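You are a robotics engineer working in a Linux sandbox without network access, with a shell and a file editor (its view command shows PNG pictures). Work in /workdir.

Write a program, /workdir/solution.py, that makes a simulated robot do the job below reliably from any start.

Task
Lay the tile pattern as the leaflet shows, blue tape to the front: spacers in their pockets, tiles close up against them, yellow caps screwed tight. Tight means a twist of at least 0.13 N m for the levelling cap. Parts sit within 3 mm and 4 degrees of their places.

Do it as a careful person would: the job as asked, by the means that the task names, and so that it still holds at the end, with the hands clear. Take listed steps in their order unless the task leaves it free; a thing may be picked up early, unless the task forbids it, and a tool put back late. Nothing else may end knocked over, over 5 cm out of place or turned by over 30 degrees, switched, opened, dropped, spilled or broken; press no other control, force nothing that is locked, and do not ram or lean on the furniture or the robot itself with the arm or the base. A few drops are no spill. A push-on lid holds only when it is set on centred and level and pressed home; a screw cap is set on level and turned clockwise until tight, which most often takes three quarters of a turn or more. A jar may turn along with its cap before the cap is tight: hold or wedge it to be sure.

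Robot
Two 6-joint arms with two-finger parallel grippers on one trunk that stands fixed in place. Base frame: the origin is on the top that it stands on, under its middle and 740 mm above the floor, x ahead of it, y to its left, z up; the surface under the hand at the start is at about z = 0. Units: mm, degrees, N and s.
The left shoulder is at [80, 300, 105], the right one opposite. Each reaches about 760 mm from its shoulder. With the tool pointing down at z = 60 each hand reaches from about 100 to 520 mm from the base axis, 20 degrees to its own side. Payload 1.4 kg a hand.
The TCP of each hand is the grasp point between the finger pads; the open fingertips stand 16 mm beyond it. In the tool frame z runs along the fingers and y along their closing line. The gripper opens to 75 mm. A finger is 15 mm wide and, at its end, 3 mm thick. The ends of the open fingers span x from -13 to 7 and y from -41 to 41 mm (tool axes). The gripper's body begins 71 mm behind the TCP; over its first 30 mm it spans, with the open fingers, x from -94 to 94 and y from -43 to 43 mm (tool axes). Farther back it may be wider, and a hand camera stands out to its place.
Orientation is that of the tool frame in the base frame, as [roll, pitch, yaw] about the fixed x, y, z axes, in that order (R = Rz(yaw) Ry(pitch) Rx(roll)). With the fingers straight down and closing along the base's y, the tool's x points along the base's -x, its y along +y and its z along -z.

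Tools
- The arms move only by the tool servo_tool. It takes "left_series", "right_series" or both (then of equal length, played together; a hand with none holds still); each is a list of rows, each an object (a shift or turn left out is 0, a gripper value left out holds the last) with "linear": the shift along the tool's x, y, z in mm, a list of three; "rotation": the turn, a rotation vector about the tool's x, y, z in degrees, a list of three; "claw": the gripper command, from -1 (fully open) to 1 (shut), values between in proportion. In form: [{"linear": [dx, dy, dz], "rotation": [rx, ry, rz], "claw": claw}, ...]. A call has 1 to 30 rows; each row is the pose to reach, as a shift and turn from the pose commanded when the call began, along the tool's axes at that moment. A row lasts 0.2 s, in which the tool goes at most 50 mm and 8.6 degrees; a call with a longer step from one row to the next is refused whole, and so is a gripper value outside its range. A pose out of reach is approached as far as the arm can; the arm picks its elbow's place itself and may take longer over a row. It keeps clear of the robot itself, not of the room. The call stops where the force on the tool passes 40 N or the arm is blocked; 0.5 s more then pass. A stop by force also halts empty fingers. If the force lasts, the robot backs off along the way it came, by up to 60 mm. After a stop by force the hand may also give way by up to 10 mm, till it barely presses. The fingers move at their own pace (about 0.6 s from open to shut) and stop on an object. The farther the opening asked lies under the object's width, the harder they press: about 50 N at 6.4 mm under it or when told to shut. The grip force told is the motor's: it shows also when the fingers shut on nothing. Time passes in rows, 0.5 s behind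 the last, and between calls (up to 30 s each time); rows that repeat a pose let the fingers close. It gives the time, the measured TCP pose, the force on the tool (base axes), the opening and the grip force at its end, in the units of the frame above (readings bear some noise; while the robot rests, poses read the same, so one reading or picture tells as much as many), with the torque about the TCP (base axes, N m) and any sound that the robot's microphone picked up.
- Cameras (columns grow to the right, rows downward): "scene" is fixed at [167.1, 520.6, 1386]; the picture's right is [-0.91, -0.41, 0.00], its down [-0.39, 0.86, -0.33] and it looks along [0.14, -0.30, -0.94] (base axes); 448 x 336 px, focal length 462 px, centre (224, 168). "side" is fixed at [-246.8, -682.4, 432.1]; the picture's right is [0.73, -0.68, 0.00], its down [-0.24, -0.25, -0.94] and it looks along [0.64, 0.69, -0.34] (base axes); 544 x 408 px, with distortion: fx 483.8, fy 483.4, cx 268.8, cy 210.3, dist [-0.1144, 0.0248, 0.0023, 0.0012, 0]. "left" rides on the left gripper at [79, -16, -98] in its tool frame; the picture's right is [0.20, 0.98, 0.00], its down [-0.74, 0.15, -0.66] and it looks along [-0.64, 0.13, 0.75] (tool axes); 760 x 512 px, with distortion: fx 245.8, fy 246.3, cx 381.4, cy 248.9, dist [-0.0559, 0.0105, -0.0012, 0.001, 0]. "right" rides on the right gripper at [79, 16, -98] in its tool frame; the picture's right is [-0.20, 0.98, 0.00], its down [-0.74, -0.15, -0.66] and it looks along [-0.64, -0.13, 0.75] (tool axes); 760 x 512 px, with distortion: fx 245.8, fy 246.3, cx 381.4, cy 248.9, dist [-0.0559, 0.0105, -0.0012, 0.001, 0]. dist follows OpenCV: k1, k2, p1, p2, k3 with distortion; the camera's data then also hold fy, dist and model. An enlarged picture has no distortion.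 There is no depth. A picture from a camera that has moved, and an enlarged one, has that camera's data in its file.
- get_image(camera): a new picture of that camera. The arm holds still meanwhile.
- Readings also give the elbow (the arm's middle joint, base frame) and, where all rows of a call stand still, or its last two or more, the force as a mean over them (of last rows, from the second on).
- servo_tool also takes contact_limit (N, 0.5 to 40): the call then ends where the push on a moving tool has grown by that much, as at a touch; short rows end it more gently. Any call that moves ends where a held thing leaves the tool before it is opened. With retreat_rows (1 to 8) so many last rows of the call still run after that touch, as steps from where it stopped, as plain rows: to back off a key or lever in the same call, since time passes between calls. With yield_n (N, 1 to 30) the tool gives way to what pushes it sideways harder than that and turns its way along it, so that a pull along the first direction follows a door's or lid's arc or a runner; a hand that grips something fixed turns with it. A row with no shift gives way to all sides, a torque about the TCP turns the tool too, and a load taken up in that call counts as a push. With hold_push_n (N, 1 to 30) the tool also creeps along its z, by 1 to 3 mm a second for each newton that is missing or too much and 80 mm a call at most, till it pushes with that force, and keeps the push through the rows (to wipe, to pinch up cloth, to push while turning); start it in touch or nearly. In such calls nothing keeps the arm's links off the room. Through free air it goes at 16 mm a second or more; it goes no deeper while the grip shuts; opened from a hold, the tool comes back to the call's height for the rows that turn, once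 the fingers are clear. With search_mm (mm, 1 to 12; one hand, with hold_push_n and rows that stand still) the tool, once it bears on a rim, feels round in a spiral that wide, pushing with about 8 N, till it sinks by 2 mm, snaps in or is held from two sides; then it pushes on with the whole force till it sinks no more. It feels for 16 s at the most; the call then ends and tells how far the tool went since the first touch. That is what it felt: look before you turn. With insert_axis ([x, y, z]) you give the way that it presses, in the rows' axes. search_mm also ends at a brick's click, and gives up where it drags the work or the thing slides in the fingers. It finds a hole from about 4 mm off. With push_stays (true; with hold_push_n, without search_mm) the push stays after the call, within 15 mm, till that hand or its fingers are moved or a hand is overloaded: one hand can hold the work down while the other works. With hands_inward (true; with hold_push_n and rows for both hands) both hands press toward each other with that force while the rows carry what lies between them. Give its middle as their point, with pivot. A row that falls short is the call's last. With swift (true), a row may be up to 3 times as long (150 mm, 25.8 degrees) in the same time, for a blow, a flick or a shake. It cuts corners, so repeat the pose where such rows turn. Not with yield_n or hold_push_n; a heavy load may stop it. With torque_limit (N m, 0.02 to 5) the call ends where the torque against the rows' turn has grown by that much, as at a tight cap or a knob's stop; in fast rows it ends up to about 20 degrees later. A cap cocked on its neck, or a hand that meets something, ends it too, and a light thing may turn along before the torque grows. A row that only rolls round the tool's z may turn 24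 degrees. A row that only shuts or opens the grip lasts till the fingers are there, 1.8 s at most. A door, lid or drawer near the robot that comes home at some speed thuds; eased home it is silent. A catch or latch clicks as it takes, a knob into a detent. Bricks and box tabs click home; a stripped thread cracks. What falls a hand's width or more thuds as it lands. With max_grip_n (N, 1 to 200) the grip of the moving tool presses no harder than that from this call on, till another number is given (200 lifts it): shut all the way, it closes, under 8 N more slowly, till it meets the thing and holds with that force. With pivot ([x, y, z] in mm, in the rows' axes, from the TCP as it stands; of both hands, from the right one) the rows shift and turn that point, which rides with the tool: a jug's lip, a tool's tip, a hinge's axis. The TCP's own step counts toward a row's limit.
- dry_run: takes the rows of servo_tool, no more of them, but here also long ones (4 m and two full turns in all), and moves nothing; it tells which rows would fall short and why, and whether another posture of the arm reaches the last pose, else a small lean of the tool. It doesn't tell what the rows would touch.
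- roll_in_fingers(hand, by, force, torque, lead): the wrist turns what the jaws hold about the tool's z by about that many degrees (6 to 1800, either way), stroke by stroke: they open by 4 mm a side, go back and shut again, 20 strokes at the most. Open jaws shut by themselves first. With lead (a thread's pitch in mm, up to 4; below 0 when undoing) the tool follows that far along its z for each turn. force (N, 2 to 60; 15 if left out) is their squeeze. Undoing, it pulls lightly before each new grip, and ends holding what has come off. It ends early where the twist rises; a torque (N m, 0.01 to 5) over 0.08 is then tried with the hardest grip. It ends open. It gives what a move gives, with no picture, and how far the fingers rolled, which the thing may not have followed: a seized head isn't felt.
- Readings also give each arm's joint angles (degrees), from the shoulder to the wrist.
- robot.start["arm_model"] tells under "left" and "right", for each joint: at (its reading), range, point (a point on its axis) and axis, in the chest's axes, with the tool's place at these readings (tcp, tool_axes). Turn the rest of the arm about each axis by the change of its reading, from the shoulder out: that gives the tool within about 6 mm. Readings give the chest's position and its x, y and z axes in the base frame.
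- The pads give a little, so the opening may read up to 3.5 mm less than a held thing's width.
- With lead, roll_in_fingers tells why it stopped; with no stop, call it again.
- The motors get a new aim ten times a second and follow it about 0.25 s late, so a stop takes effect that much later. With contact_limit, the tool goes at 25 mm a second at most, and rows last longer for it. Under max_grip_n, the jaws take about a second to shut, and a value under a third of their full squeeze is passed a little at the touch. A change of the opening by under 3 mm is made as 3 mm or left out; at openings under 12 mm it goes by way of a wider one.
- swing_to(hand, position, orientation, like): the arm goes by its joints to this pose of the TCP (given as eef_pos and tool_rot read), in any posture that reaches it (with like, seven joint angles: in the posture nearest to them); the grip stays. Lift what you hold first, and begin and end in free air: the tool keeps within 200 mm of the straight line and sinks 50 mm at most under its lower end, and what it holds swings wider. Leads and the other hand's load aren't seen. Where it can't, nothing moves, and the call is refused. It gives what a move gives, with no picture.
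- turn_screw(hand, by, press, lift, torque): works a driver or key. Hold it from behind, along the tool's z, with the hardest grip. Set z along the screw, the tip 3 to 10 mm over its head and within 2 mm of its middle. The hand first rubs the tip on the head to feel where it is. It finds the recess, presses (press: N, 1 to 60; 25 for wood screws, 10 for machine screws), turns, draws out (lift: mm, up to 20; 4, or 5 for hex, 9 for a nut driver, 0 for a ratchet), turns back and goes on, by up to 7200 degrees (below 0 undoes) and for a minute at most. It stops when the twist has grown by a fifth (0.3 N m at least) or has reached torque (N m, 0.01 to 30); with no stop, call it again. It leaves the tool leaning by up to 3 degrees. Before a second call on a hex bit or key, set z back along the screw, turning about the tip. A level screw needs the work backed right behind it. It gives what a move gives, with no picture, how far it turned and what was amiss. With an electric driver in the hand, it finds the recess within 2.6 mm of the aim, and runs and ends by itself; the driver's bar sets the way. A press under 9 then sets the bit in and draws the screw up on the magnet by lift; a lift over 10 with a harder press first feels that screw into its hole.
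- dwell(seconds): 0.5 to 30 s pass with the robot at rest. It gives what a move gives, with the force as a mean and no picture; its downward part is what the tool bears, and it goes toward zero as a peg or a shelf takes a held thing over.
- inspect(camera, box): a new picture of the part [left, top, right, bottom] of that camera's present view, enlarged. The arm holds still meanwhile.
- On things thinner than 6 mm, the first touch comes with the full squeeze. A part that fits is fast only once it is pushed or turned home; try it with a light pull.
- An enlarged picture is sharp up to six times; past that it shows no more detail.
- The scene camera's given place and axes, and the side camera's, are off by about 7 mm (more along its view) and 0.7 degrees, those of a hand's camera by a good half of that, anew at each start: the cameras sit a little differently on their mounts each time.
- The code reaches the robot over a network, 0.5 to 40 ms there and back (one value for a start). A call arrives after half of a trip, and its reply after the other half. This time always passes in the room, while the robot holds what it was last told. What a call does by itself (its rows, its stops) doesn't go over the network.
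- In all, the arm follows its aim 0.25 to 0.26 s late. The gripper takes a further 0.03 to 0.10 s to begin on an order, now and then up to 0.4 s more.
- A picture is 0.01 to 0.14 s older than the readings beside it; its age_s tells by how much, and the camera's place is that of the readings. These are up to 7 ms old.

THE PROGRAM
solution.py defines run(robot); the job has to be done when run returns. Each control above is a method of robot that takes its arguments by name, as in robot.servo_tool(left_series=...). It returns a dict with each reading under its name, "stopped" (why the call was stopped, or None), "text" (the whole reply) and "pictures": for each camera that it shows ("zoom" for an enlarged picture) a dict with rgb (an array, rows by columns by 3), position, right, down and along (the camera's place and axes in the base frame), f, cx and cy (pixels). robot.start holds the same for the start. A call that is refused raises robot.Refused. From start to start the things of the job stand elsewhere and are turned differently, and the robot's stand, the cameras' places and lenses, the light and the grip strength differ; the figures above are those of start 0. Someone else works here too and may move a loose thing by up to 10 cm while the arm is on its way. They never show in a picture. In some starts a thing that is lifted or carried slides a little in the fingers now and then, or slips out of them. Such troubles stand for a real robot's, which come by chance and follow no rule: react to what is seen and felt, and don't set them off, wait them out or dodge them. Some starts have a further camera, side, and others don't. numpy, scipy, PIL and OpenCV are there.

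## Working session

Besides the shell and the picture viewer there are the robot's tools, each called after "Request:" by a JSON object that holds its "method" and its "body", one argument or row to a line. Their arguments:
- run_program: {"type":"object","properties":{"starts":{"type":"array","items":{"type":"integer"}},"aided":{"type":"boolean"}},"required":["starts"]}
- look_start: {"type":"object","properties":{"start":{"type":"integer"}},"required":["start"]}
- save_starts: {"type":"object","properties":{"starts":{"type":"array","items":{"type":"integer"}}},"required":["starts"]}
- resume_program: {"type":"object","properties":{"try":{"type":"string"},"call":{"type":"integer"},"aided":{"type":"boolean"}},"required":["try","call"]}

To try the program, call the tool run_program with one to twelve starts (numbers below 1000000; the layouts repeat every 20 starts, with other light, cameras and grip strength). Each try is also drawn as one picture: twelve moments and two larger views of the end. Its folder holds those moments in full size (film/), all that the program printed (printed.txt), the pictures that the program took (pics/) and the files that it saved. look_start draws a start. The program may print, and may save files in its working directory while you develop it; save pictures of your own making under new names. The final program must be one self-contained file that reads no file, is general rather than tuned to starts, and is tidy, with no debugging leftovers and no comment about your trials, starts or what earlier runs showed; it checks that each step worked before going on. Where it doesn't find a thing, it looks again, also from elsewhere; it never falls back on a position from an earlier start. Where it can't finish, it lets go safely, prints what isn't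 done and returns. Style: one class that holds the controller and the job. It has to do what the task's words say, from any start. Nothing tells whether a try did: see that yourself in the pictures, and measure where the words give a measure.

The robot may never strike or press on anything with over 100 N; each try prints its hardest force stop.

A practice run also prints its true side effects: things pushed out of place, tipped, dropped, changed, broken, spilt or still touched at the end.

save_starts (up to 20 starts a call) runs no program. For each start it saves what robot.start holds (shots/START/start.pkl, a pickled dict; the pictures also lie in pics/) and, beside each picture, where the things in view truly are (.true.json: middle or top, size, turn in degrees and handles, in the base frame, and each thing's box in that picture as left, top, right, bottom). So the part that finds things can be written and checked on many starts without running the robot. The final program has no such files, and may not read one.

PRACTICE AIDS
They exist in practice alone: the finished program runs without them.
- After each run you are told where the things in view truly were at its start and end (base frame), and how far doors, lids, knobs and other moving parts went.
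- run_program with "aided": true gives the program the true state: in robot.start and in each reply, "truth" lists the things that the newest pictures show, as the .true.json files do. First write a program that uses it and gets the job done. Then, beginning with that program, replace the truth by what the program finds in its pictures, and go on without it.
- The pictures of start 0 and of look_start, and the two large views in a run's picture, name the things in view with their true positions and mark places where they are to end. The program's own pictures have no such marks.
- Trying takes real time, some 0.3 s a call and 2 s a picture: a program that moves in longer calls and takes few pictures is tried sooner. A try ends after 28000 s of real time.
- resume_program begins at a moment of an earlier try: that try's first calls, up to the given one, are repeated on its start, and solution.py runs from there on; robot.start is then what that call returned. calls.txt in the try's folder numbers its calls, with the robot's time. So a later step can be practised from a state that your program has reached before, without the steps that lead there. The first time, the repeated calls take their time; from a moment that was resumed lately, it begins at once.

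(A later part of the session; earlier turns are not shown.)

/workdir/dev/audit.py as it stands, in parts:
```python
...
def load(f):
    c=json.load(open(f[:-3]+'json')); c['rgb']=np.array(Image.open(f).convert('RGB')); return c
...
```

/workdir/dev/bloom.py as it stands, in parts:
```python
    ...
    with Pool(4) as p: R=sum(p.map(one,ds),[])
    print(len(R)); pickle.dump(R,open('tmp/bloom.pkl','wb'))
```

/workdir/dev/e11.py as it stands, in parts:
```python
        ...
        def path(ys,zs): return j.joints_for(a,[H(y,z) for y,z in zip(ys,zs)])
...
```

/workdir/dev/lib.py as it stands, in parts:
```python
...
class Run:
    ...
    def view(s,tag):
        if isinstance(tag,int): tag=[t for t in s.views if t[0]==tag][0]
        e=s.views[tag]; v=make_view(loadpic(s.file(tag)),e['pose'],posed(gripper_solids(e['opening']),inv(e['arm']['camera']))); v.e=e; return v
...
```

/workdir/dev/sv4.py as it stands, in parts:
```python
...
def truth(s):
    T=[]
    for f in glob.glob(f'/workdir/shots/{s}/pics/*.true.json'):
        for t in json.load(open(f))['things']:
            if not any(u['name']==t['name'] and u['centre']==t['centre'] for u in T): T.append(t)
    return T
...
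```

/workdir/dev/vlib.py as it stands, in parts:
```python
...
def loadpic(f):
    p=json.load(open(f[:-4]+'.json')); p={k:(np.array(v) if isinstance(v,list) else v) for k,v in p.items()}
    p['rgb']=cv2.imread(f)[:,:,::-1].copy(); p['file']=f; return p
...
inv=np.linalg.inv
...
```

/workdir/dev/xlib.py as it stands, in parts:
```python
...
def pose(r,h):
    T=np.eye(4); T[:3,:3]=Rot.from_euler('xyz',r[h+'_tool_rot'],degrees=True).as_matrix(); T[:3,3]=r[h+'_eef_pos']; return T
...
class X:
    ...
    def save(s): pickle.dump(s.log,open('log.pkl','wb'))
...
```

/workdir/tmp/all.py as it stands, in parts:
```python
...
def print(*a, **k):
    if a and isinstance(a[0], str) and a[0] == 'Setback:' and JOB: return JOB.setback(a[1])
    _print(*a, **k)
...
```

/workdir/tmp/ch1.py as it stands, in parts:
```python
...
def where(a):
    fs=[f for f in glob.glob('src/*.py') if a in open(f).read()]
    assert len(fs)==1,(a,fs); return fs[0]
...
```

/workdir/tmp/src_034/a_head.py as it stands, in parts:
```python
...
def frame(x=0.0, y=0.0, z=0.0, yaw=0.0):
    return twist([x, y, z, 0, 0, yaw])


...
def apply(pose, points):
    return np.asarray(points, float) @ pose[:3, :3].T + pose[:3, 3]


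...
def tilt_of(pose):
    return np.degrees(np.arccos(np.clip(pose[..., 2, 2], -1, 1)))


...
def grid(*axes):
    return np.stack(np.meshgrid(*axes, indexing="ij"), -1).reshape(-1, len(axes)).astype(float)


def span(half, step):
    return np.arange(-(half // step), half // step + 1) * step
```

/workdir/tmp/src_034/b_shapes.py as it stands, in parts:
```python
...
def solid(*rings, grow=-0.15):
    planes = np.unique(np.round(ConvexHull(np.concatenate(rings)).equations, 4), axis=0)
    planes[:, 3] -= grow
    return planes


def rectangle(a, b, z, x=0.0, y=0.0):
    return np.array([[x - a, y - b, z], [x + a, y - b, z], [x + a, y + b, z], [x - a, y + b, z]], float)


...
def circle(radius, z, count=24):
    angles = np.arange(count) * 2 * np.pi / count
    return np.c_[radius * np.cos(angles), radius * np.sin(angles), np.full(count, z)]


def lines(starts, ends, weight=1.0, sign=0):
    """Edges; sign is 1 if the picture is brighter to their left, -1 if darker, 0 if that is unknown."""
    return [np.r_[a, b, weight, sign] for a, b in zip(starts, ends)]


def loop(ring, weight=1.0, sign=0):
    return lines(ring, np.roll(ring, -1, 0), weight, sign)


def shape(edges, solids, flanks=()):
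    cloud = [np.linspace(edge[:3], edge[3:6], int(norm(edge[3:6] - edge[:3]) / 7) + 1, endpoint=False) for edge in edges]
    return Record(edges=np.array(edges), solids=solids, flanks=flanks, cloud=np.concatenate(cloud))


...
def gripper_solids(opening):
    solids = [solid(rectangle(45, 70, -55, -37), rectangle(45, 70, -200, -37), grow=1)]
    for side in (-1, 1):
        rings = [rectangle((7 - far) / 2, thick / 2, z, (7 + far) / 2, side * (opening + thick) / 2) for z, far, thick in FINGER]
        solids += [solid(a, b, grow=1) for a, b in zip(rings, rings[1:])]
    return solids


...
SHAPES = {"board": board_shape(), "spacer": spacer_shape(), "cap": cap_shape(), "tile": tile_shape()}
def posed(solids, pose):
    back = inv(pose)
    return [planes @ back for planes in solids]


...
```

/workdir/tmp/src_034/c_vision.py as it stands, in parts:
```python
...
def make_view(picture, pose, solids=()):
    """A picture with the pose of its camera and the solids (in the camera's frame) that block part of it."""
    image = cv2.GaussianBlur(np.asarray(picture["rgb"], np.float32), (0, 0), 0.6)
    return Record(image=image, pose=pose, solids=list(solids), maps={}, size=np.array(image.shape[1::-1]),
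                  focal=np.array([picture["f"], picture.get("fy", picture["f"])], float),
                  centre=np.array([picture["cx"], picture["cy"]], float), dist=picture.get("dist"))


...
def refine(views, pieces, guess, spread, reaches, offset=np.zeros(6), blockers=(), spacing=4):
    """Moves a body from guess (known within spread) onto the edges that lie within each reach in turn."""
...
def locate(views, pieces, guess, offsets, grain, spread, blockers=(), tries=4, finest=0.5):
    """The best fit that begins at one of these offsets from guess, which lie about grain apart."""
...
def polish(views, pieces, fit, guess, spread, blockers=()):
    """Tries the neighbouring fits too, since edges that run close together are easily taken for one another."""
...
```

View /workdir/tmp/a.png

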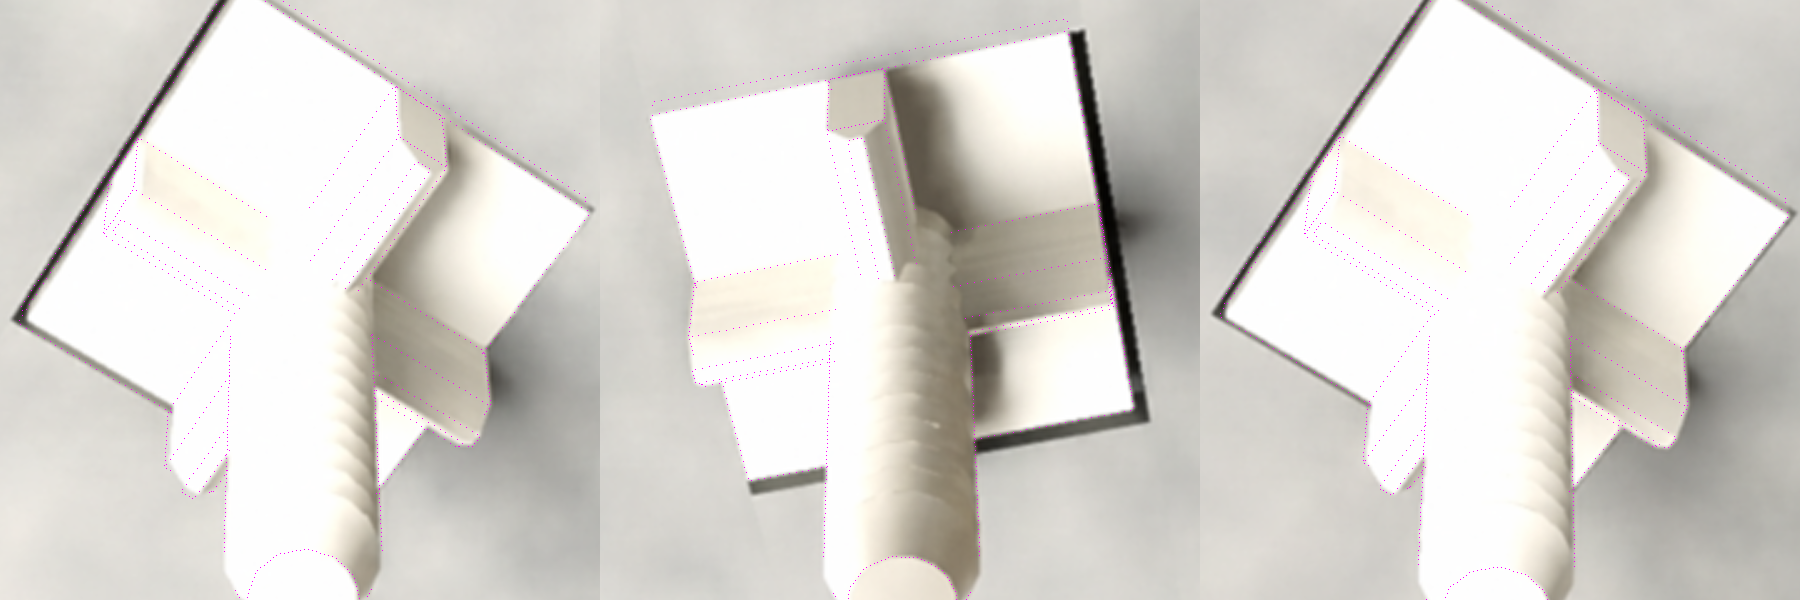

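```bash
cd /workdir; cat > dev/bloom3.py <<'E'
# held parts against the truth, with variants of the edge finder
import sys; sys.path.insert(0,'/workdir/dev')
import lib
from lib import *
from scipy.ndimage import maximum_filter1d
K=[0,250]
def crossings(view, pixels, ways, reach, signs):
    across = np.c_[ways[:, 1], -ways[:, 0]]
    step, ticks = np.maximum(reach / 16, 0.4), np.arange(-20, 21)
    spots = pixels[:, None, None] + (step[:, None] * ticks)[:, :, None, None] * across[:, None, None]
    spots = (spots + np.array([-1.3, 0, 1.3])[:, None] * ways[:, None, None] - 0.5).astype(np.float32)
    colours = cv2.remap(view.image, spots.reshape(len(pixels), -1, 2), None, cv2.INTER_LINEAR, borderMode=cv2.BORDER_REPLICATE)
    colours = colours.reshape(len(pixels), len(ticks), 3, 3).mean(2)
    slope = gaussian_filter1d(colours, 1.2, axis=1, order=1, mode="nearest") / np.minimum(step, 1)[:, None, None]
    steep = norm(slope, axis=2) * (signs[:, None] * slope.sum(2) >= 0)
    before, here, after = steep[:, :-2], steep[:, 1:-1], steep[:, 2:]
    peak = (here > before) & (here >= after)
    fraction = np.where(peak, 0.5 * (before - after) / np.minimum(before - 2 * here + after, -1e-6), 0)
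    bloom = maximum_filter1d((colours > K[1]).mean(2), 13, axis=1) * np.sign(slope.sum(2))
    return (ticks[1:-1] + fraction) * step[:, None] + K[0] * bloom[:, 1:-1], np.where(peak, here * here / (here * here + 36), 0)
lib.crossings=crossings
def truth_at(T,n,kind,near):
    board=None; best=None
    for m,st,things in T:
        things=things['things'] if isinstance(things,dict) else things
        for t in things:
            if t['name']=='backer board': board=t
        if m==n or m==n-1:
            B=frame(*board['centre'][:2],24,board['yaw'])
            for t in things:
                if kind in t['name']:
                    p=apply(inv(B),np.array(t['centre'],float))
                    if norm(p[:2]-near[:2])<8 and abs(p[2]-near[2])<8: best=p
    return best
if __name__=='__main__':
  ks=[float(x) for x in sys.argv[2].split(',')]; kind=sys.argv[1]
  for run in sys.argv[3:]:
    r=Run(run); T=pickle.load(open(r.d+'/truth.pkl','rb')); prev=None; seen=set(); E=[]
    for e in r.fits:
        if e['by']=='sight_board' and e['fit']: prev=e
        elif e['by']=='<genexpr>' and e['fit'] and e['pieces'][0][0]==kind and e['tags'][0] not in seen:
            seen.add(e['tags'][0]); P=[(SHAPES[kind],e['pieces'][0][1])]; mid=[0,0,{'spacer':21,'tile':5,'cap':12}[kind]]
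            t=truth_at(T,e['tags'][0][0],kind,apply(inv(prev['fit']['pose'])@e['fit']['pose']@P[0][1],mid))
            if t is None: continue
            vs=[r.view(x) for x in prev['tags']]; row=[]
            for k in ks:
                K[0]=k
                b=refine(vs,[(SHAPES[n],X) for n,X in prev['pieces']],prev['guess'],prev['spread'],(1,.7),prev['fit']['offset'],prev['blockers'])
                f=polish(vs[1:],P,Record(**e['fit']),e['guess'],e['spread'],e['blockers'])
                row.append(np.r_[apply(inv(b.pose)@f.pose@P[0][1],mid)-t,f.quality])
            E.append(row)
    E=np.array(E)
    if len(E):
      for i,k in enumerate(ks): print(run,len(E),'k',k,'z mean %.2f sd %.2f max %.1f  xy rms %.2f q %.3f'%(E[:,i,2].mean(),E[:,i,2].std(),np.abs(E[:,i,2]).max(),np.sqrt((E[:,i,:2]**2).sum(1).mean()),E[:,i,3].mean()),E[:,i,2].round(1) if '601' in run else '')
E
python3 dev/bloom3.py spacer 0,0.4,0.7,1.0,1.3 035_start601 035_start402 035_start602 035_start609 035_start618
```

```text
035_start601 20 k 0.0 z mean 2.98 sd 1.29 max 4.8  xy rms 2.08 q 0.508 [1.1 0.9 0.5 1.6 3.3 3.5 3.1 3.7 3.4 4.5 4.  4.  4.8 1.5 3.8 3.4 3.7 4.  3.9 1. ]
035_start601 20 k 0.4 z mean 2.63 sd 1.10 max 4.4  xy rms 1.87 q 0.496 [1.1 1.  1.1 1.5 3.  2.9 2.9 3.2 2.8 4.  3.6 3.6 4.4 1.1 2.8 3.2 3.  3.3 3.5 0.7]
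035_start601 20 k 0.7 z mean 2.46 sd 0.93 max 4.1  xy rms 1.75 q 0.490 [1.9 1.6 1.3 1.4 2.6 2.6 2.5 2.8 2.4 3.7 3.3 3.4 4.1 0.8 2.8 2.8 2.7 2.9 3.1 0.5]
035_start601 20 k 1.0 z mean 2.20 sd 0.88 max 3.9  xy rms 1.62 q 0.481 [1.9 1.8 1.1 1.3 2.2 2.2 2.3 2.5 2.1 3.2 3.  3.2 3.9 0.5 2.1 2.5 2.4 2.6 2.8 0.2]
035_start601 20 k 1.3 z mean 1.94 sd 0.86 max 3.6  xy rms 1.48 q 0.473 [ 1.9  1.8  1.   1.2  2.   1.8  2.2  2.3  1.7  2.8  2.8  3.   3.6  0.1  1.9  2.3  1.8  2.3  2.5 -0. ]
035_start402 6 k 0.0 z mean 2.01 sd 2.48 max 7.4  xy rms 1.38 q 0.707 
035_start402 6 k 0.4 z mean 1.91 sd 2.48 max 7.3  xy rms 1.38 q 0.701 
035_start402 6 k 0.7 z mean 1.85 sd 2.49 max 7.3  xy rms 1.38 q 0.687 
035_start402 6 k 1.0 z mean 1.80 sd 2.51 max 7.3  xy rms 1.37 q 0.669 
035_start402 6 k 1.3 z mean 1.74 sd 2.54 max 7.3  xy rms 1.36 q 0.650 
035_start602 6 k 0.0 z mean 1.29 sd 1.07 max 3.7  xy rms 1.01 q 0.714 
035_start602 6 k 0.4 z mean 1.29 sd 1.07 max 3.7  xy rms 1.01 q 0.714 
035_start602 6 k 0.7 z mean 1.29 sd 1.07 max 3.7  xy rms 1.01 q 0.714 
035_start602 6 k 1.0 z mean 1.29 sd 1.07 max 3.7  xy rms 1.01 q 0.714 
035_start602 6 k 1.3 z mean 1.29 sd 1.07 max 3.7  xy rms 1.01 q 0.714 
035_start609 4 k 0.0 z mean 1.00 sd 0.35 max 1.6  xy rms 1.03 q 0.708 
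035_start609 4 k 0.4 z mean 1.00 sd 0.36 max 1.6  xy rms 1.03 q 0.708 
035_start609 4 k 0.7 z mean 1.00 sd 0.36 max 1.6  xy rms 1.03 q 0.708 
035_start609 4 k 1.0 z mean 1.00 sd 0.36 max 1.6  xy rms 1.04 q 0.708 
035_start609 4 k 1.3 z mean 1.00 sd 0.37 max 1.6  xy rms 1.04 q 0.708 
035_start618 5 k 0.0 z mean 1.09 sd 0.40 max 1.7  xy rms 0.77 q 0.716 
035_start618 5 k 0.4 z mean 1.06 sd 0.41 max 1.7  xy rms 0.75 q 0.715 
035_start618 5 k 0.7 z mean 1.05 sd 0.42 max 1.7  xy rms 0.74 q 0.712 
035_start618 5 k 1.0 z mean 1.03 sd 0.43 max 1.7  xy rms 0.73 q 0.707 
035_start618 5 k 1.3 z mean 1.03 sd 0.43 max 1.7  xy rms 0.72 q 0.701 
```

```bash
cd /workdir; cat > dev/bloom4.py <<'E'
import sys; sys.path.insert(0,'/workdir/dev')
import lib
from lib import *
from bloom3 import truth_at,K
def sp(wt=1,wf=.4,zf=2.1):
    top, foot = rectangle(12, 12, 3.9), rectangle(12, 12, zf)
    edges = loop(top,wt) + loop(foot, wf) + loop(circle(2.75, 40, 12), 0.7)
    solids = [solid(top, foot), solid(circle(3.95, 3.9, 12), circle(3.95, 36.1, 12), circle(2.75, 40, 12))]
    for yaw in (0, 90):
        root, shoulder, crest = (apply(frame(yaw=yaw), rectangle(12, w, z)) for w, z in ((1.6, 3.9), (1.6, 10.7), (0.45, 12.45)))
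        edges += loop(root, 0.6) + loop(shoulder, 0.6) + loop(crest, 0.6) + lines(root, shoulder)
        solids.append(solid(root, shoulder, crest))
    return shape(edges, solids, [(3.95, 12.5, 3.95, 36.1), (3.95, 36.1, 2.75, 40)])
if __name__=='__main__':
  V=eval(sys.argv[1]); kind='spacer'
  for run in sys.argv[2:]:
    r=Run(run); T=pickle.load(open(r.d+'/truth.pkl','rb')); prev=None; seen=set(); E=[]
    for e in r.fits:
        if e['by']=='sight_board' and e['fit']: prev=e
        elif e['by']=='<genexpr>' and e['fit'] and e['pieces'][0][0]==kind and e['tags'][0] not in seen:
            seen.add(e['tags'][0]); X=e['pieces'][0][1]; mid=[0,0,21]
            t=truth_at(T,e['tags'][0][0],kind,apply(inv(prev['fit']['pose'])@e['fit']['pose']@X,mid))
            if t is None: continue
            v=r.view(e['tags'][0]); row=[]
            for k,*a in V:
                K[0]=k; P=[(sp(*a),X)]
                f=polish([v],P,Record(**e['fit']),e['guess'],e['spread'],e['blockers'])
                row.append(np.r_[apply(inv(prev['fit']['pose'])@f.pose@X,mid)-t,f.quality])
            E.append(row)
    E=np.array(E)
    for i,k in enumerate(V): print(run,k,'z mean %.2f sd %.2f xy rms %.2f q %.3f'%(E[:,i,2].mean(),E[:,i,2].std(),np.sqrt((E[:,i,:2]**2).sum(1).mean()),E[:,i,3].mean()),E[:,i,2].round(1))
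E
python3 dev/bloom4.py '[(0,1,.4),(0,1,1),(0,1,1.5),(0,1,2.2),(.4,1,1.5)]' 035_start601 035_start402 035_start602 035_start609 035_start618
```

```text
035_start601 (0, 1, 0.4) z mean 2.98 sd 1.29 xy rms 2.08 q 0.508 [1.1 0.9 0.5 1.6 3.3 3.5 3.1 3.7 3.4 4.5 4.  4.  4.8 1.5 3.8 3.3 3.7 4.  3.9 1. ]
035_start601 (0, 1, 1) z mean 1.63 sd 0.90 xy rms 1.23 q 0.562 [1.2 0.9 0.5 1.6 1.4 1.3 1.2 1.6 1.2 1.6 1.9 1.  4.8 1.5 1.7 3.2 1.5 1.8 1.7 1. ]
035_start601 (0, 1, 1.5) z mean 1.44 sd 0.53 xy rms 0.99 q 0.605 [1.2 0.9 0.5 1.6 1.4 1.3 1.2 1.6 1.2 1.6 1.1 1.1 2.  1.3 1.7 3.2 1.5 1.8 1.7 1. ]
035_start601 (0, 1, 2.2) z mean 1.44 sd 0.52 xy rms 0.99 q 0.652 [1.2 0.9 0.5 1.6 1.4 1.3 1.2 1.6 1.2 1.6 1.1 1.1 2.  1.3 1.7 3.2 1.5 1.8 1.7 1. ]
035_start601 (0.4, 1, 1.5) z mean 1.13 sd 0.53 xy rms 0.86 q 0.600 [1.  0.7 0.2 1.5 1.1 1.  1.  1.3 0.8 1.1 0.7 0.6 1.6 1.1 1.3 3.  1.2 1.4 1.3 0.7]
035_start402 (0, 1, 0.4) z mean 2.02 sd 2.50 xy rms 1.32 q 0.707 [1.9 1.2 0.5 7.5 0.3 0.8]
035_start402 (0, 1, 1) z mean 2.03 sd 2.53 xy rms 1.30 q 0.719 [1.9 1.3 0.5 7.5 0.1 0.8]
035_start402 (0, 1, 1.5) z mean 2.03 sd 2.54 xy rms 1.29 q 0.725 [2.  1.3 0.5 7.6 0.1 0.8]
035_start402 (0, 1, 2.2) z mean 2.05 sd 2.54 xy rms 1.30 q 0.731 [2.  1.3 0.7 7.6 0.  0.8]
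035_start402 (0.4, 1, 1.5) z mean 1.95 sd 2.58 xy rms 1.26 q 0.721 [ 1.7  1.3  0.4  7.6 -0.1  0.8]
035_start602 (0, 1, 0.4) z mean 1.29 sd 1.07 xy rms 1.01 q 0.714 [0.7 1.1 0.6 1.  3.7 0.8]
035_start602 (0, 1, 1) z mean 1.31 sd 1.06 xy rms 1.03 q 0.702 [0.7 1.1 0.6 1.  3.7 0.8]
035_start602 (0, 1, 1.5) z mean 1.39 sd 1.05 xy rms 1.08 q 0.668 [0.7 1.1 0.7 1.  3.7 1. ]
035_start602 (0, 1, 2.2) z mean 1.71 sd 1.01 xy rms 1.46 q 0.661 [0.7 1.2 1.4 1.9 3.8 1.2]
035_start602 (0.4, 1, 1.5) z mean 1.39 sd 1.05 xy rms 1.08 q 0.668 [0.7 1.1 0.7 1.  3.7 1. ]
035_start609 (0, 1, 0.4) z mean 1.00 sd 0.35 xy rms 1.03 q 0.708 [0.8 0.7 0.9 1.6]
035_start609 (0, 1, 1) z mean 1.06 sd 0.35 xy rms 1.06 q 0.733 [0.9 0.7 1.  1.6]
035_start609 (0, 1, 1.5) z mean 1.08 sd 0.35 xy rms 1.08 q 0.752 [0.9 0.7 1.  1.7]
035_start609 (0, 1, 2.2) z mean 1.11 sd 0.35 xy rms 1.09 q 0.772 [0.9 0.8 1.  1.7]
035_start609 (0.4, 1, 1.5) z mean 1.08 sd 0.35 xy rms 1.08 q 0.752 [0.9 0.7 1.  1.7]
035_start618 (0, 1, 0.4) z mean 1.11 sd 0.43 xy rms 0.79 q 0.716 [0.8 0.6 1.4 1.8 0.9]
035_start618 (0, 1, 1) z mean 1.15 sd 0.42 xy rms 0.81 q 0.722 [0.9 0.7 1.4 1.9 1. ]
035_start618 (0, 1, 1.5) z mean 1.17 sd 0.42 xy rms 0.83 q 0.726 [0.9 0.7 1.4 1.9 1. ]
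035_start618 (0, 1, 2.2) z mean 1.19 sd 0.41 xy rms 0.84 q 0.733 [0.9 0.8 1.4 1.9 1. ]
035_start618 (0.4, 1, 1.5) z mean 1.15 sd 0.42 xy rms 0.82 q 0.725 [0.9 0.7 1.4 1.9 0.9]
```

```bash
cd /workdir; cat > dev/bloom5.py <<'E'
import sys; sys.path.insert(0,'/workdir/dev')
from lib import *
from bloom4 import sp
R=pickle.load(open('tmp/bloom.pkl','rb')); E=[]; V=[(.4,0),(.4,1),(1.3,0),(1.3,1)]
for d,files,vs,b,e in R:
    v=make_view(loadpic(files[1]),vs[1]['pose'],posed(gripper_solids(vs[1]['opening']),inv(vs[1]['arm']['camera']))); row=[]
    for wf,bl in V:
        P=[(sp(1,wf),np.eye(4))]; B=list(e['blockers'])+posed(SHAPES['board'].solids,b['fit']['pose'])*bl
        reach,tilt=6,3; grain=1.5; tilts=span(2*tilt,5)
        offsets = grid(span(reach, grain), span(reach, grain), span(4 * reach / 8, 2 * grain), tilts, tilts, span(9, 2 * grain))
        f=locate([v],P,e['guess'],offsets,grain,e['spread'],B,tries=3)
        f=polish([v],P,f,e['guess'],e['spread'],B)
        L=inv(b['fit']['pose'])@f.pose; row.append([L[2,3]+4,norm(np.abs(L[:2,3])-[52,27]),tilt_of(L),f.quality])
    E.append(row)
E=np.array(E); m=np.array(['601' in r[0] for r in R])
for i,k in enumerate(V): print(k,'mean',E[~m,i].mean(0),'sd',E[~m,i].std(0),'max',E[~m,i].max(0),'min',E[~m,i].min(0),'601',E[m,i,0].round(1))
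E
cat > dev/bloom6.py <<'E'
import sys; sys.path.insert(0,'/workdir/dev')
from lib import *
from bloom4 import sp
D=[]
for d in sorted(glob.glob('runs/029*')+glob.glob('runs/03[25]*')):
    r=Run(d); row=[]
    for e in r.fits:
        if e['by']=='sight_part' and e['fit'] and e['pieces'][0][0]=='spacer' and e['spread'][0]==14 and e['spread'][3]==1 and e['fit']['quality']>.4:
            v=r.view(e['tags'][0]); fs=[polish([v],[(sp(1,wf),np.eye(4))],Record(**e['fit']),e['guess'],e['spread'],e['blockers']) for wf in (.4,1.3)]
            row.append('%.1f>%.1f(%.2f>%.2f)'%(fs[0].pose[2,3]-r.D['board'][2,3]+12,fs[1].pose[2,3]-r.D['board'][2,3]+12,fs[0].quality,fs[1].quality))
    print(d[5:],*row[:6])
E
python3 dev/bloom5.py & python3 dev/bloom6.py; wait
```

```text
029_start17 0.0>0.0(0.80>0.83) 0.6>0.4(0.64>0.67) 0.3>0.3(0.67>0.68) 13.2>13.0(0.69>0.71) 15.2>15.1(0.52>0.59) 11.6>11.7(0.76>0.78)
029_start18 1.0>0.8(0.67>0.68) 1.0>1.0(0.71>0.72) 1.9>1.4(0.52>0.58) 0.6>0.6(0.64>0.65) 12.6>12.5(0.67>0.69) 0.5>0.5(0.67>0.67)
029_start19 2.9>2.9(0.72>0.73) 3.0>3.0(0.71>0.74) 2.5>2.5(0.71>0.74) 1.7>1.4(0.59>0.64)
029_start2 0.9>0.8(0.74>0.74) 13.6>13.6(0.68>0.72) 0.9>0.9(0.73>0.74) 1.1>1.3(0.80>0.79) 0.9>1.1(0.73>0.74) 1.0>0.9(0.75>0.77)
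029_start4 1.7>1.5(0.60>0.62) 1.2>1.0(0.61>0.62) 1.6>1.6(0.64>0.69) 14.6>14.7(0.71>0.74) 0.0>0.1(0.63>0.67) 1.7>1.7(0.67>0.72)
029_start8 2.7>2.4(0.53>0.59) 4.0>1.7(0.42>0.53) 2.2>2.2(0.62>0.60) 2.4>2.3(0.62>0.63) 2.1>2.1(0.65>0.69) 2.0>2.1(0.66>0.70)
032_start402 0.3>0.3(0.66>0.69) 0.3>0.3(0.70>0.71) -0.0>-0.1(0.71>0.73) 0.3>0.3(0.70>0.71) 12.3>12.3(0.75>0.73)
032_start403 -0.3>-0.3(0.75>0.78) 0.0>-0.0(0.69>0.70) 12.6>12.5(0.67>0.68) 12.8>12.7(0.68>0.68) 0.5>0.4(0.68>0.68) 0.0>0.1(0.76>0.79)
032_start408 0.5>0.5(0.69>0.70) -0.2>-0.3(0.70>0.70) 0.6>0.6(0.67>0.67) 0.4>0.4(0.71>0.74)
032_start512 1.1>1.1(0.65>0.66) 1.5>1.4(0.71>0.74) 0.1>-0.2(0.65>0.69) 0.2>0.2(0.64>0.68)
032_start515 2.0>2.3(0.74>0.73) 13.0>12.8(0.67>0.71) 2.6>2.6(0.69>0.72) 2.0>2.1(0.71>0.75) 1.8>1.9(0.65>0.69)
032_start516 0.7>0.7(0.70>0.72) 0.1>0.0(0.68>0.69) -0.3>-0.3(0.68>0.68) 1.2>0.9(0.59>0.65)
032_start522 1.2>1.0(0.59>0.60) 1.3>1.3(0.59>0.59) 0.3>0.3(0.73>0.76) 0.4>0.5(0.62>0.66)
032_start538 1.4>1.3(0.71>0.72) 1.5>1.6(0.76>0.78) 0.4>0.4(0.66>0.66) 1.0>0.7(0.63>0.68) 13.4>13.0(0.50>0.57)
035_start402 -0.0>0.0(0.78>0.80) -0.2>-0.2(0.71>0.72) -1.9>-1.9(0.74>0.76) -0.6>-0.6(0.71>0.74) -0.4>-0.4(0.66>0.70) -0.5>-0.6(0.71>0.73)
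035_start601 1.1>1.0(0.67>0.70) 0.1>0.1(0.69>0.69) 8.6>8.5(0.64>0.59) 0.9>0.9(0.71>0.71) 10.1>10.4(0.45>0.46) 0.9>0.9(0.68>0.70)
035_start602 2.3>2.3(0.70>0.73) 2.7>2.8(0.78>0.80) 1.7>1.6(0.68>0.72) 1.8>1.9(0.73>0.76)
035_start609 1.4>1.4(0.63>0.62) 1.5>1.4(0.62>0.63) 2.1>2.0(0.64>0.64) 2.7>2.6(0.65>0.64)
035_start618 1.0>0.8(0.62>0.64) 1.1>1.2(0.75>0.77) -0.1>-0.1(0.71>0.74) -0.2>-0.2(0.61>0.65) -0.6>-0.5(0.65>0.69) 13.1>12.8(0.67>0.71)
(0.4, 0) mean [0.49 0.46 0.16 0.68] sd [0.32 0.24 0.12 0.04] max [1.12 1.25 0.91 0.78] min [-0.36  0.03  0.03  0.58] 601 [0.8 3.2 0.6 2.2 1.  1. ]
(0.4, 1) mean [0.49 0.46 0.17 0.7 ] sd [0.33 0.23 0.12 0.04] max [1.12 1.03 0.91 0.79] min [-0.55  0.03  0.03  0.62] 601 [0.9 3.2 0.6 2.2 1.  1. ]
(1.3, 0) mean [0.42 0.46 0.17 0.64] sd [0.36 0.21 0.12 0.07] max [1.32 1.24 0.91 0.8 ] min [-0.36  0.1   0.03  0.5 ] 601 [0.9 0.5 0.5 0.5 0.8 0.9]
(1.3, 1) mean [0.46 0.47 0.17 0.69] sd [0.36 0.21 0.12 0.05] max [1.32 1.03 0.91 0.8 ] min [-0.55  0.1   0.03  0.56] 601 [1.  0.8 0.5 0.5 0.8 0.9]
```

```bash
cd /workdir; sed -n 260,460p src/c_vision.py; for f in dev/sv5.py dev/lf6.sh dev/lf6.py dev/plan.py; do echo "--- $f"; head -40 $f; done
```

```text
def unevenness(view, pose):
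    """How much the colour changes along a tile's face."""
    face = apply(pose, grid(span(42, 3), span(18, 6), [9]))
    seen, colours = in_sight(view, face).reshape(-1, 7), colours_at(view, face).reshape(-1, 7, 3)
    steps = norm(colours[2:] - colours[:-2], axis=2) / (norm(colours[2:] + colours[:-2], axis=2) + 60)
    return np.percentile(np.r_[steps[seen[2:] & seen[:-2]], 0], 90)


def glaze_hues(view, pose):
    """How much redder than green a tile looks at its greenest and at its reddest."""
    face = apply(pose, grid(span(42, 7), span(18, 6), [9]))
    face = face[in_sight(view, face)]
    colours = colours_at(view, face) if len(face) > 20 else np.zeros((1, 3))
    return np.percentile((colours[:, 0] - colours[:, 1]) / (colours.sum(1) + 30), [15, 85])


def tile_likeness(view, pose):
    """What speaks for a tile at this pose, or against it, apart from its edges."""
    greenest, reddest = glaze_hues(view, pose)
    may_glare = greenest < -0.08 or reddest > 0.14
    return 1.5 * min(standing_out(view, pose[None], 4)[0], 0.12) - (1 if may_glare else 2) * unevenness(view, pose) - 0.075


def peaks(points, scores, apart, count):
    """The indices of the best points that lie apart from each other."""
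    chosen, scores = [], scores.copy()
    while len(chosen) < count and len(scores) and scores.max() > 0:
        chosen.append(scores.argmax())
        scores[norm(points - points[chosen[-1]], axis=1) < apart] = 0
    return chosen


def likely_places(view, level, middle, reach):
    """Kinds and rough poses of what may be parts that stand at about this height, within reach of the middle."""
    xs = span(reach, 3)
    points = grid(xs, xs, [level + 12]) + [*middle, 0]
    seen = in_sight(view, points) & (norm(points - view.pose[:3, 3], axis=1) < 340)
    if seen.sum() < 100:
        return []
    plan = points.reshape(len(xs), len(xs), 3)
    red, green, blue = colours_at(view, plan).transpose(2, 0, 1)
    yellow = cv2.blur(((green - 2.2 * blue > 0.08 * red) & (green > 0.55 * red)).astype(np.float32), (11, 11)) - 0.3
    edges = edge_map(view, 0.5)
    layers = cv2.GaussianBlur(np.dstack([edges, norm(edges, axis=2)]), (0, 0), 1.5)
    dense = cv2.blur(colours_at(view, plan, layers), (8, 8))
    colouring = np.ptp([red, green, blue], axis=0) / (np.max([red, green, blue], axis=0) + 20)
    grey_corners = (dense[..., 2] - norm(dense[..., :2], axis=2)) * cv2.blur(np.clip(1.2 - 3 * colouring, 0.05, 1), (8, 8))
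    places = [("cap", frame(*points[i, :2], level)) for i in peaks(points, yellow.ravel() * seen, 30, 8)]
    places += [("spacer", frame(*points[i, :2], level)) for i in peaks(points, grey_corners.ravel() * seen, 25, 8)]

    face = np.array(loop(rectangle(49.5, 24.5, 8)))
    steps, shares = face[:, 3:6] - face[:, :3], (np.arange(8)[:, None, None] + 0.5) / 8
    marks = Record(points=(face[:, :3] + shares * steps).reshape(-1, 3), weights=np.ones(32),
                   ways=np.tile(steps / norm(steps, axis=1)[:, None], (8, 1)))
    middles = points[seen & (np.indices(red.shape) % 2 == 0).all(0).ravel()] - [0, 0, 12 - RACK_HEIGHT]
    poses = twist(np.c_[np.repeat(middles, 24, 0), np.tile(grid([0], [0], np.arange(0, 180, 7.5)), (len(middles), 1))])
    scores = agreement(view, marks, poses, 3.5)
    best = np.argsort(-scores)[:3000]
    scores = scores[best] + 0.8 * np.minimum(standing_out(view, poses[best], 8), 0.12)
    return places + [("tile", pose) for pose in poses[best[peaks(poses[best, :2, 3], scores - 0.1, 25, 12)]]]


def seen_part(view, kind, pose, sure, clarity, stray=False):
    return Record(kind=kind, pose=pose, sure=sure, clarity=clarity, stray=stray, hues=glaze_hues(view, pose), sides=[],
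                  slot=None, in_hand=None)


def parts_in(view, level):
    """What a picture shows of parts, the clearest first; the doubtful ones are marked."""
    found = []
    for kind, guess in likely_places(view, level, view.pose[:2, 3], 270):
        turns = {"tile": span(6, 3), "spacer": span(44, 8), "cap": [0]}[kind]
        offsets = grid(span(12, 2), span(12, 2), span(8, 8), [0], [0], turns)
        fit = locate([view], alone(kind), guess, offsets, 2, [12, 12, 8, 1.5, 1.5, 0.01 if kind == "cap" else 45], tries=2, finest=1)
        if not fit or fit.seen < 15:
            continue
        likeness = fit.quality + (tile_likeness(view, fit.pose) if kind == "tile" else 0)
        if likeness > (0.38 if kind == "tile" else 0.45):
            sure = likeness > 0.5 and in_sight(view, apply(fit.pose, SHAPES[kind].cloud)).mean() > 0.8
            found.append(seen_part(view, kind, fit.pose, sure, likeness * fit.seen ** 0.3))
    return sorted(found, key=lambda part: (not part.sure, -part.clarity))


def sort_of(part):
    if part.kind != "tile":
        return part.kind
    return "green" if part.hues[0] < -0.07 else "red" if part.hues[1] > 0.11 else "cream"


def add_hues(part, hues):
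    """Glare only ever hides a glaze's colour, so the strongest hues of all looks count."""
    part.hues = np.array([min(part.hues[0], hues[0]), max(part.hues[1], hues[1])])


def same_spot(first, second):
    return first.kind == second.kind and norm(first.pose[:2, 3] - second.pose[:2, 3]) < (46 if first.kind == "tile" else 20)


def lies_at(part, kind, pose):
    """Whether a thing of this kind at this pose is that part, rather than one that lies on it or beside it."""
    aligned = kind != "tile" or abs(wrap(yaw_of(pose) - yaw_of(part.pose), 180)) < 10
    return part.kind == kind and aligned and norm(pose[:2, 3] - part.pose[:2, 3]) < 18


def has_fallen(part):
    return part.kind in WAIST and tilt_of(part.pose) > 20

--- dev/sv5.py
import sys; sys.path.insert(0,'/workdir/dev')
from lib import *
r=Run(sys.argv[1]); ims=[]
for n in [int(x) for x in sys.argv[2:]]:
    v=r.view(n); L=likely_places(v,v.e['board'][2,3]-12)
    print(n,[tuple(g[:2,3].round().astype(int).tolist()) for k,g in L if k=='spacer'])
    for k,g in L:
        if k!='spacer': continue
        offsets = grid(span(12, 2), span(12, 2), span(8, 8), [0], [0], span(44,8))
        fit = locate([v], alone(k), g, offsets, 2, [12, 12, 8, 1.5, 1.5, 45], tries=2, finest=1)
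        print('    ',g[:2,3].round(), fit and (fit.pose[:3,3].round(), round(fit.quality,2), round(fit.seen)))
--- dev/lf6.sh
cd /workdir; export OMP_NUM_THREADS=1 OPENBLAS_NUM_THREADS=1; python3 dev/lf6.py 0 "$@" & python3 dev/lf6.py 1 "$@"; wait; python3 dev/lf6.py show $1
--- dev/lf6.py
# python3 dev/lf6.py 0|1 kind RUNS : refit all; then lf6.py show kind
import sys; sys.path.insert(0,'/workdir/dev')
import lib; from lib import *
kind=sys.argv[2]
if sys.argv[1]=='show':
    O=sum((pickle.load(open('/workdir/tmp/lg%d.pkl'%k,'rb')) for k in(0,1)),[]); print(len(O),'cpu %.1f'%np.mean([o.cpu for o in O]))
    for run in sorted({o.run for o in O}):
        G=[]
        for o in O:
            if o.run!=run or o.f is None or o.f.weakest<.3: continue
            P=o.f.pose@inv(frame(z=.4*HEIGHT[kind])); m=o.f.pose[:3,3]; g=next((g for g in G if norm(g[0][:2]-m[:2])<14),None)
            if g is None: g=(m,[]); G.append(g)
            g[1].append('%d:t%.0f z%.0f w%.0f n%d%s'%(o.tag[0],tilt_of(P),m[2],100*o.f.weakest,o.f.seen,'*' if o.p is not None else ''))
        for m,L in G:
            if any('*' in l for l in L) and all(':t0' in l or ':t1 ' in l or ':t2 ' in l or ':t3 ' in l for l in L): print(run,m[:2].round(),'upright',sum('*' in l for l in L),'/',len(L))
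            else: print(run,m[:2].round(),' '.join(L))
    sys.exit()
last=[None]; _r=lib.refine; out=[]
def rf(*a,**k): last[0]=_r(*a,**k); return last[0]
lib.refine=rf
for run in sys.argv[3:]:
    r=Run(run); C=[e for e in r.log if e['kind']=='cand' and e['what']==kind]
    for e in C[int(sys.argv[1])::2]:
        v=r.view(e['tag']); t=time.process_time(); last[0]=None; p=locate_fallen(v,kind,e['pose']); out.append(Record(run=run,tag=e['tag'],f=last[0],p=p,cpu=time.process_time()-t))
pickle.dump(out,open('/workdir/tmp/lg%s.pkl'%sys.argv[1],'wb'))
--- dev/plan.py
import sys,glob,json,pickle,time
exec(''.join(open(f).read() for f in sorted(glob.glob('/workdir/src/[a-y]_*.py'))))
np.set_printoptions(precision=1,suppress=True,linewidth=200)
models=[pickle.load(open(f,'rb'))['arms'] for f in sorted(glob.glob('/workdir/runs/008_*/log.pkl'))]
def fake(s,k):
    st=pickle.load(open(f'/workdir/shots/{s}/start.pkl','rb')); j=TileSetter(Record(start=st))
    for h in HANDS: j.arms[h].model=models[k%8][h]['model']; j.arms[h].camera=models[k%8][h]['camera']
    T=json.load(open(glob.glob(f'/workdir/shots/{s}/pics/*scene.true.json')[0])); T=T if isinstance(T,list) else T.get('things')
    b=[t for t in T if 'board' in t['name']][0]; j.board=frame(*b['centre'][:2],26,b['yaw']); j.level=26
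    def mk(kind,P,h=0): j.parts.append(Record(kind=kind,pose=P,hues=np.array([h,h]),slot=None,in_hand=None,clarity=1))
    g=lambda k:[frame(*t['centre'][:2],t['foot_top_z'][0]+2,t['yaw']) for t in T if k in t['name']]
    L=sorted(g('tile'),key=lambda P:P[1,3]); cx,cy=np.median([P[0,3] for P in L]),np.median([P[1,3] for P in L[:3]])+255
    for i,cs in enumerate(('GCC','GRG','RRC')):
        for P,c in zip(sorted(L[3*i:3*i+3],key=lambda P:P[0,3]),cs): mk('tile',P,{'G':-.2,'R':.2,'C':0}[c])
    for P in g('spacer'): mk('spacer',P)
    for P in g('cap')+[frame(cx+40,cy-412,14),frame(cx+120,cy-412,14)]: mk('cap',P)
    return j
if __name__=='__main__':
  for s in map(int,sys.argv[2:]):
    j=fake(s,s+int(sys.argv[1])); out=[]; t=time.time()
    for step in j.steps:
        n=0
        while any(x.part is None for x in step) and n<10:
            n+=1
            try: p,slot,r=j.next_move(step)
            except RuntimeError as e: out.append('FAIL '+str(e)); break
            j.active=r.arm; p.pose=j.board@r.place
            if slot: p.slot,slot.part=slot,p; p.pose=j.board@slot.home
            out.append('%s%s%d%s'%(sort_of(p)[0] if p.kind!='cap' else 'k',r.arm.name[0].upper(),r.cost,'' if slot else '*'))
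        out.append('|')
    print(s,j.board[:2,3],int(yaw_of(j.board)),' '.join(out),'%.0fs'%(time.time()-t),flush=True)
```

```bash
cd /workdir; cat > dev/bloom7.py <<'E'
import sys; sys.path.insert(0,'/workdir/dev')
from lib import *
from bloom4 import sp
A=[sp(1,.4),sp(1,1.3)]; out=[]
for d in sorted(glob.glob('runs/029*')+glob.glob('runs/03[25]*'))[int(sys.argv[1])::2]:
    r=Run(d); br=[e for e in r.log if e['kind']=='note' and e['text'].startswith('bring spacer')]
    if not br: continue
    S=np.array([[float(x) for x in e['text'].split()[2:4]] for e in br]); tag=None
    for e in r.fits:
        if e['by']=='parts_in' and e['pieces'][0][0]=='spacer' and e['tags'][0][0]<=br[0]['n'] and e['fit'] and e['fit']['quality']>.3:
            if tag!=e['tags'][0]: tag=e['tags'][0]; v=r.view(tag)
            offsets = grid(span(12, 2), span(12, 2), span(8, 8), [0], [0], span(44,8))
            fs=[locate([v],[(a,np.eye(4))],e['guess'],offsets,2,e['spread'],tries=2,finest=1) for a in A]
            if all(fs): out.append([norm(S-fs[0].pose[:2,3],axis=1).min(),norm(S-fs[1].pose[:2,3],axis=1).min(),fs[0].quality,fs[1].quality,min(fs[0].seen,fs[1].seen),*fs[1].pose[:2,3],int(d.split('start')[1])])
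np.save('tmp/b7_%s.npy'%sys.argv[1],out)
E
export OMP_NUM_THREADS=1; python3 dev/bloom7.py 0 & python3 dev/bloom7.py 1; wait; python3 - <<'E'
import numpy as np
np.set_printoptions(precision=2,suppress=True,linewidth=200)
R=np.r_[np.load('/workdir/tmp/b7_0.npy'),np.load('/workdir/tmp/b7_1.npy')]; R=R[R[:,4]>=15]
t=(R[:,:2].min(1)<15)
print(t.sum(),(~t).sum())
for i in (2,3): print('true',np.percentile(R[t,i],[1,5,25,50]),(R[t,i]>.5).mean(),'false',np.percentile(R[~t,i],[50,90,97,99,100]),(R[~t,i]>.5).sum(),(R[~t,i]>.45).sum())
print(R[~t&(R[:,2:4].max(1)>.48)][:50])
E
```

```text
329 446
true [0.47 0.55 0.61 0.64] 0.9848024316109423 false [0.34 0.41 0.46 0.55 0.66] 7 18
true [0.48 0.57 0.62 0.65] 0.9878419452887538 false [0.36 0.44 0.48 0.53 0.64] 11 29
[[ 184.86  166.02    0.61    0.41   15.78  514.36 -158.93   19.  ]
 [ 149.04  146.29    0.42    0.57   85.6   333.08  140.49    4.  ]
 [ 116.02  115.85    0.45    0.52   73.39  278.01  139.83    4.  ]
 [ 360.02  360.42    0.52    0.55   29.36  559.9   242.87  402.  ]
 [ 786.25  786.83    0.48    0.51   18.66  423.94  525.41  408.  ]
 [  57.05   56.88    0.51    0.51   18.88  474.73 -201.31  515.  ]
 [ 678.04  679.12    0.47    0.52   15.88  464.    647.9   402.  ]
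 [ 438.63  446.84    0.39    0.51   28.67  484.94  397.44  402.  ]
 [ 936.14  937.46    0.41    0.49   19.26  468.    644.69  602.  ]
 [ 308.84  309.13    0.57    0.56   28.58  399.44  350.05  403.  ]
 [  77.3    77.74    0.58    0.53   17.99  456.79 -169.24  403.  ]
 [ 557.34  557.05    0.45    0.5    23.58  338.03  253.34  516.  ]
 [ 544.22  543.97    0.66    0.64   20.45  437.49  254.18  516.  ]
 [ 129.82  130.35    0.49    0.5    18.84  449.81 -159.61  516.  ]
 [ 221.51  221.45    0.46    0.49   25.11  541.7   138.17  601.  ]
 [ 206.86  179.72    0.66    0.36   15.34  568.17 -254.66  601.  ]]
```

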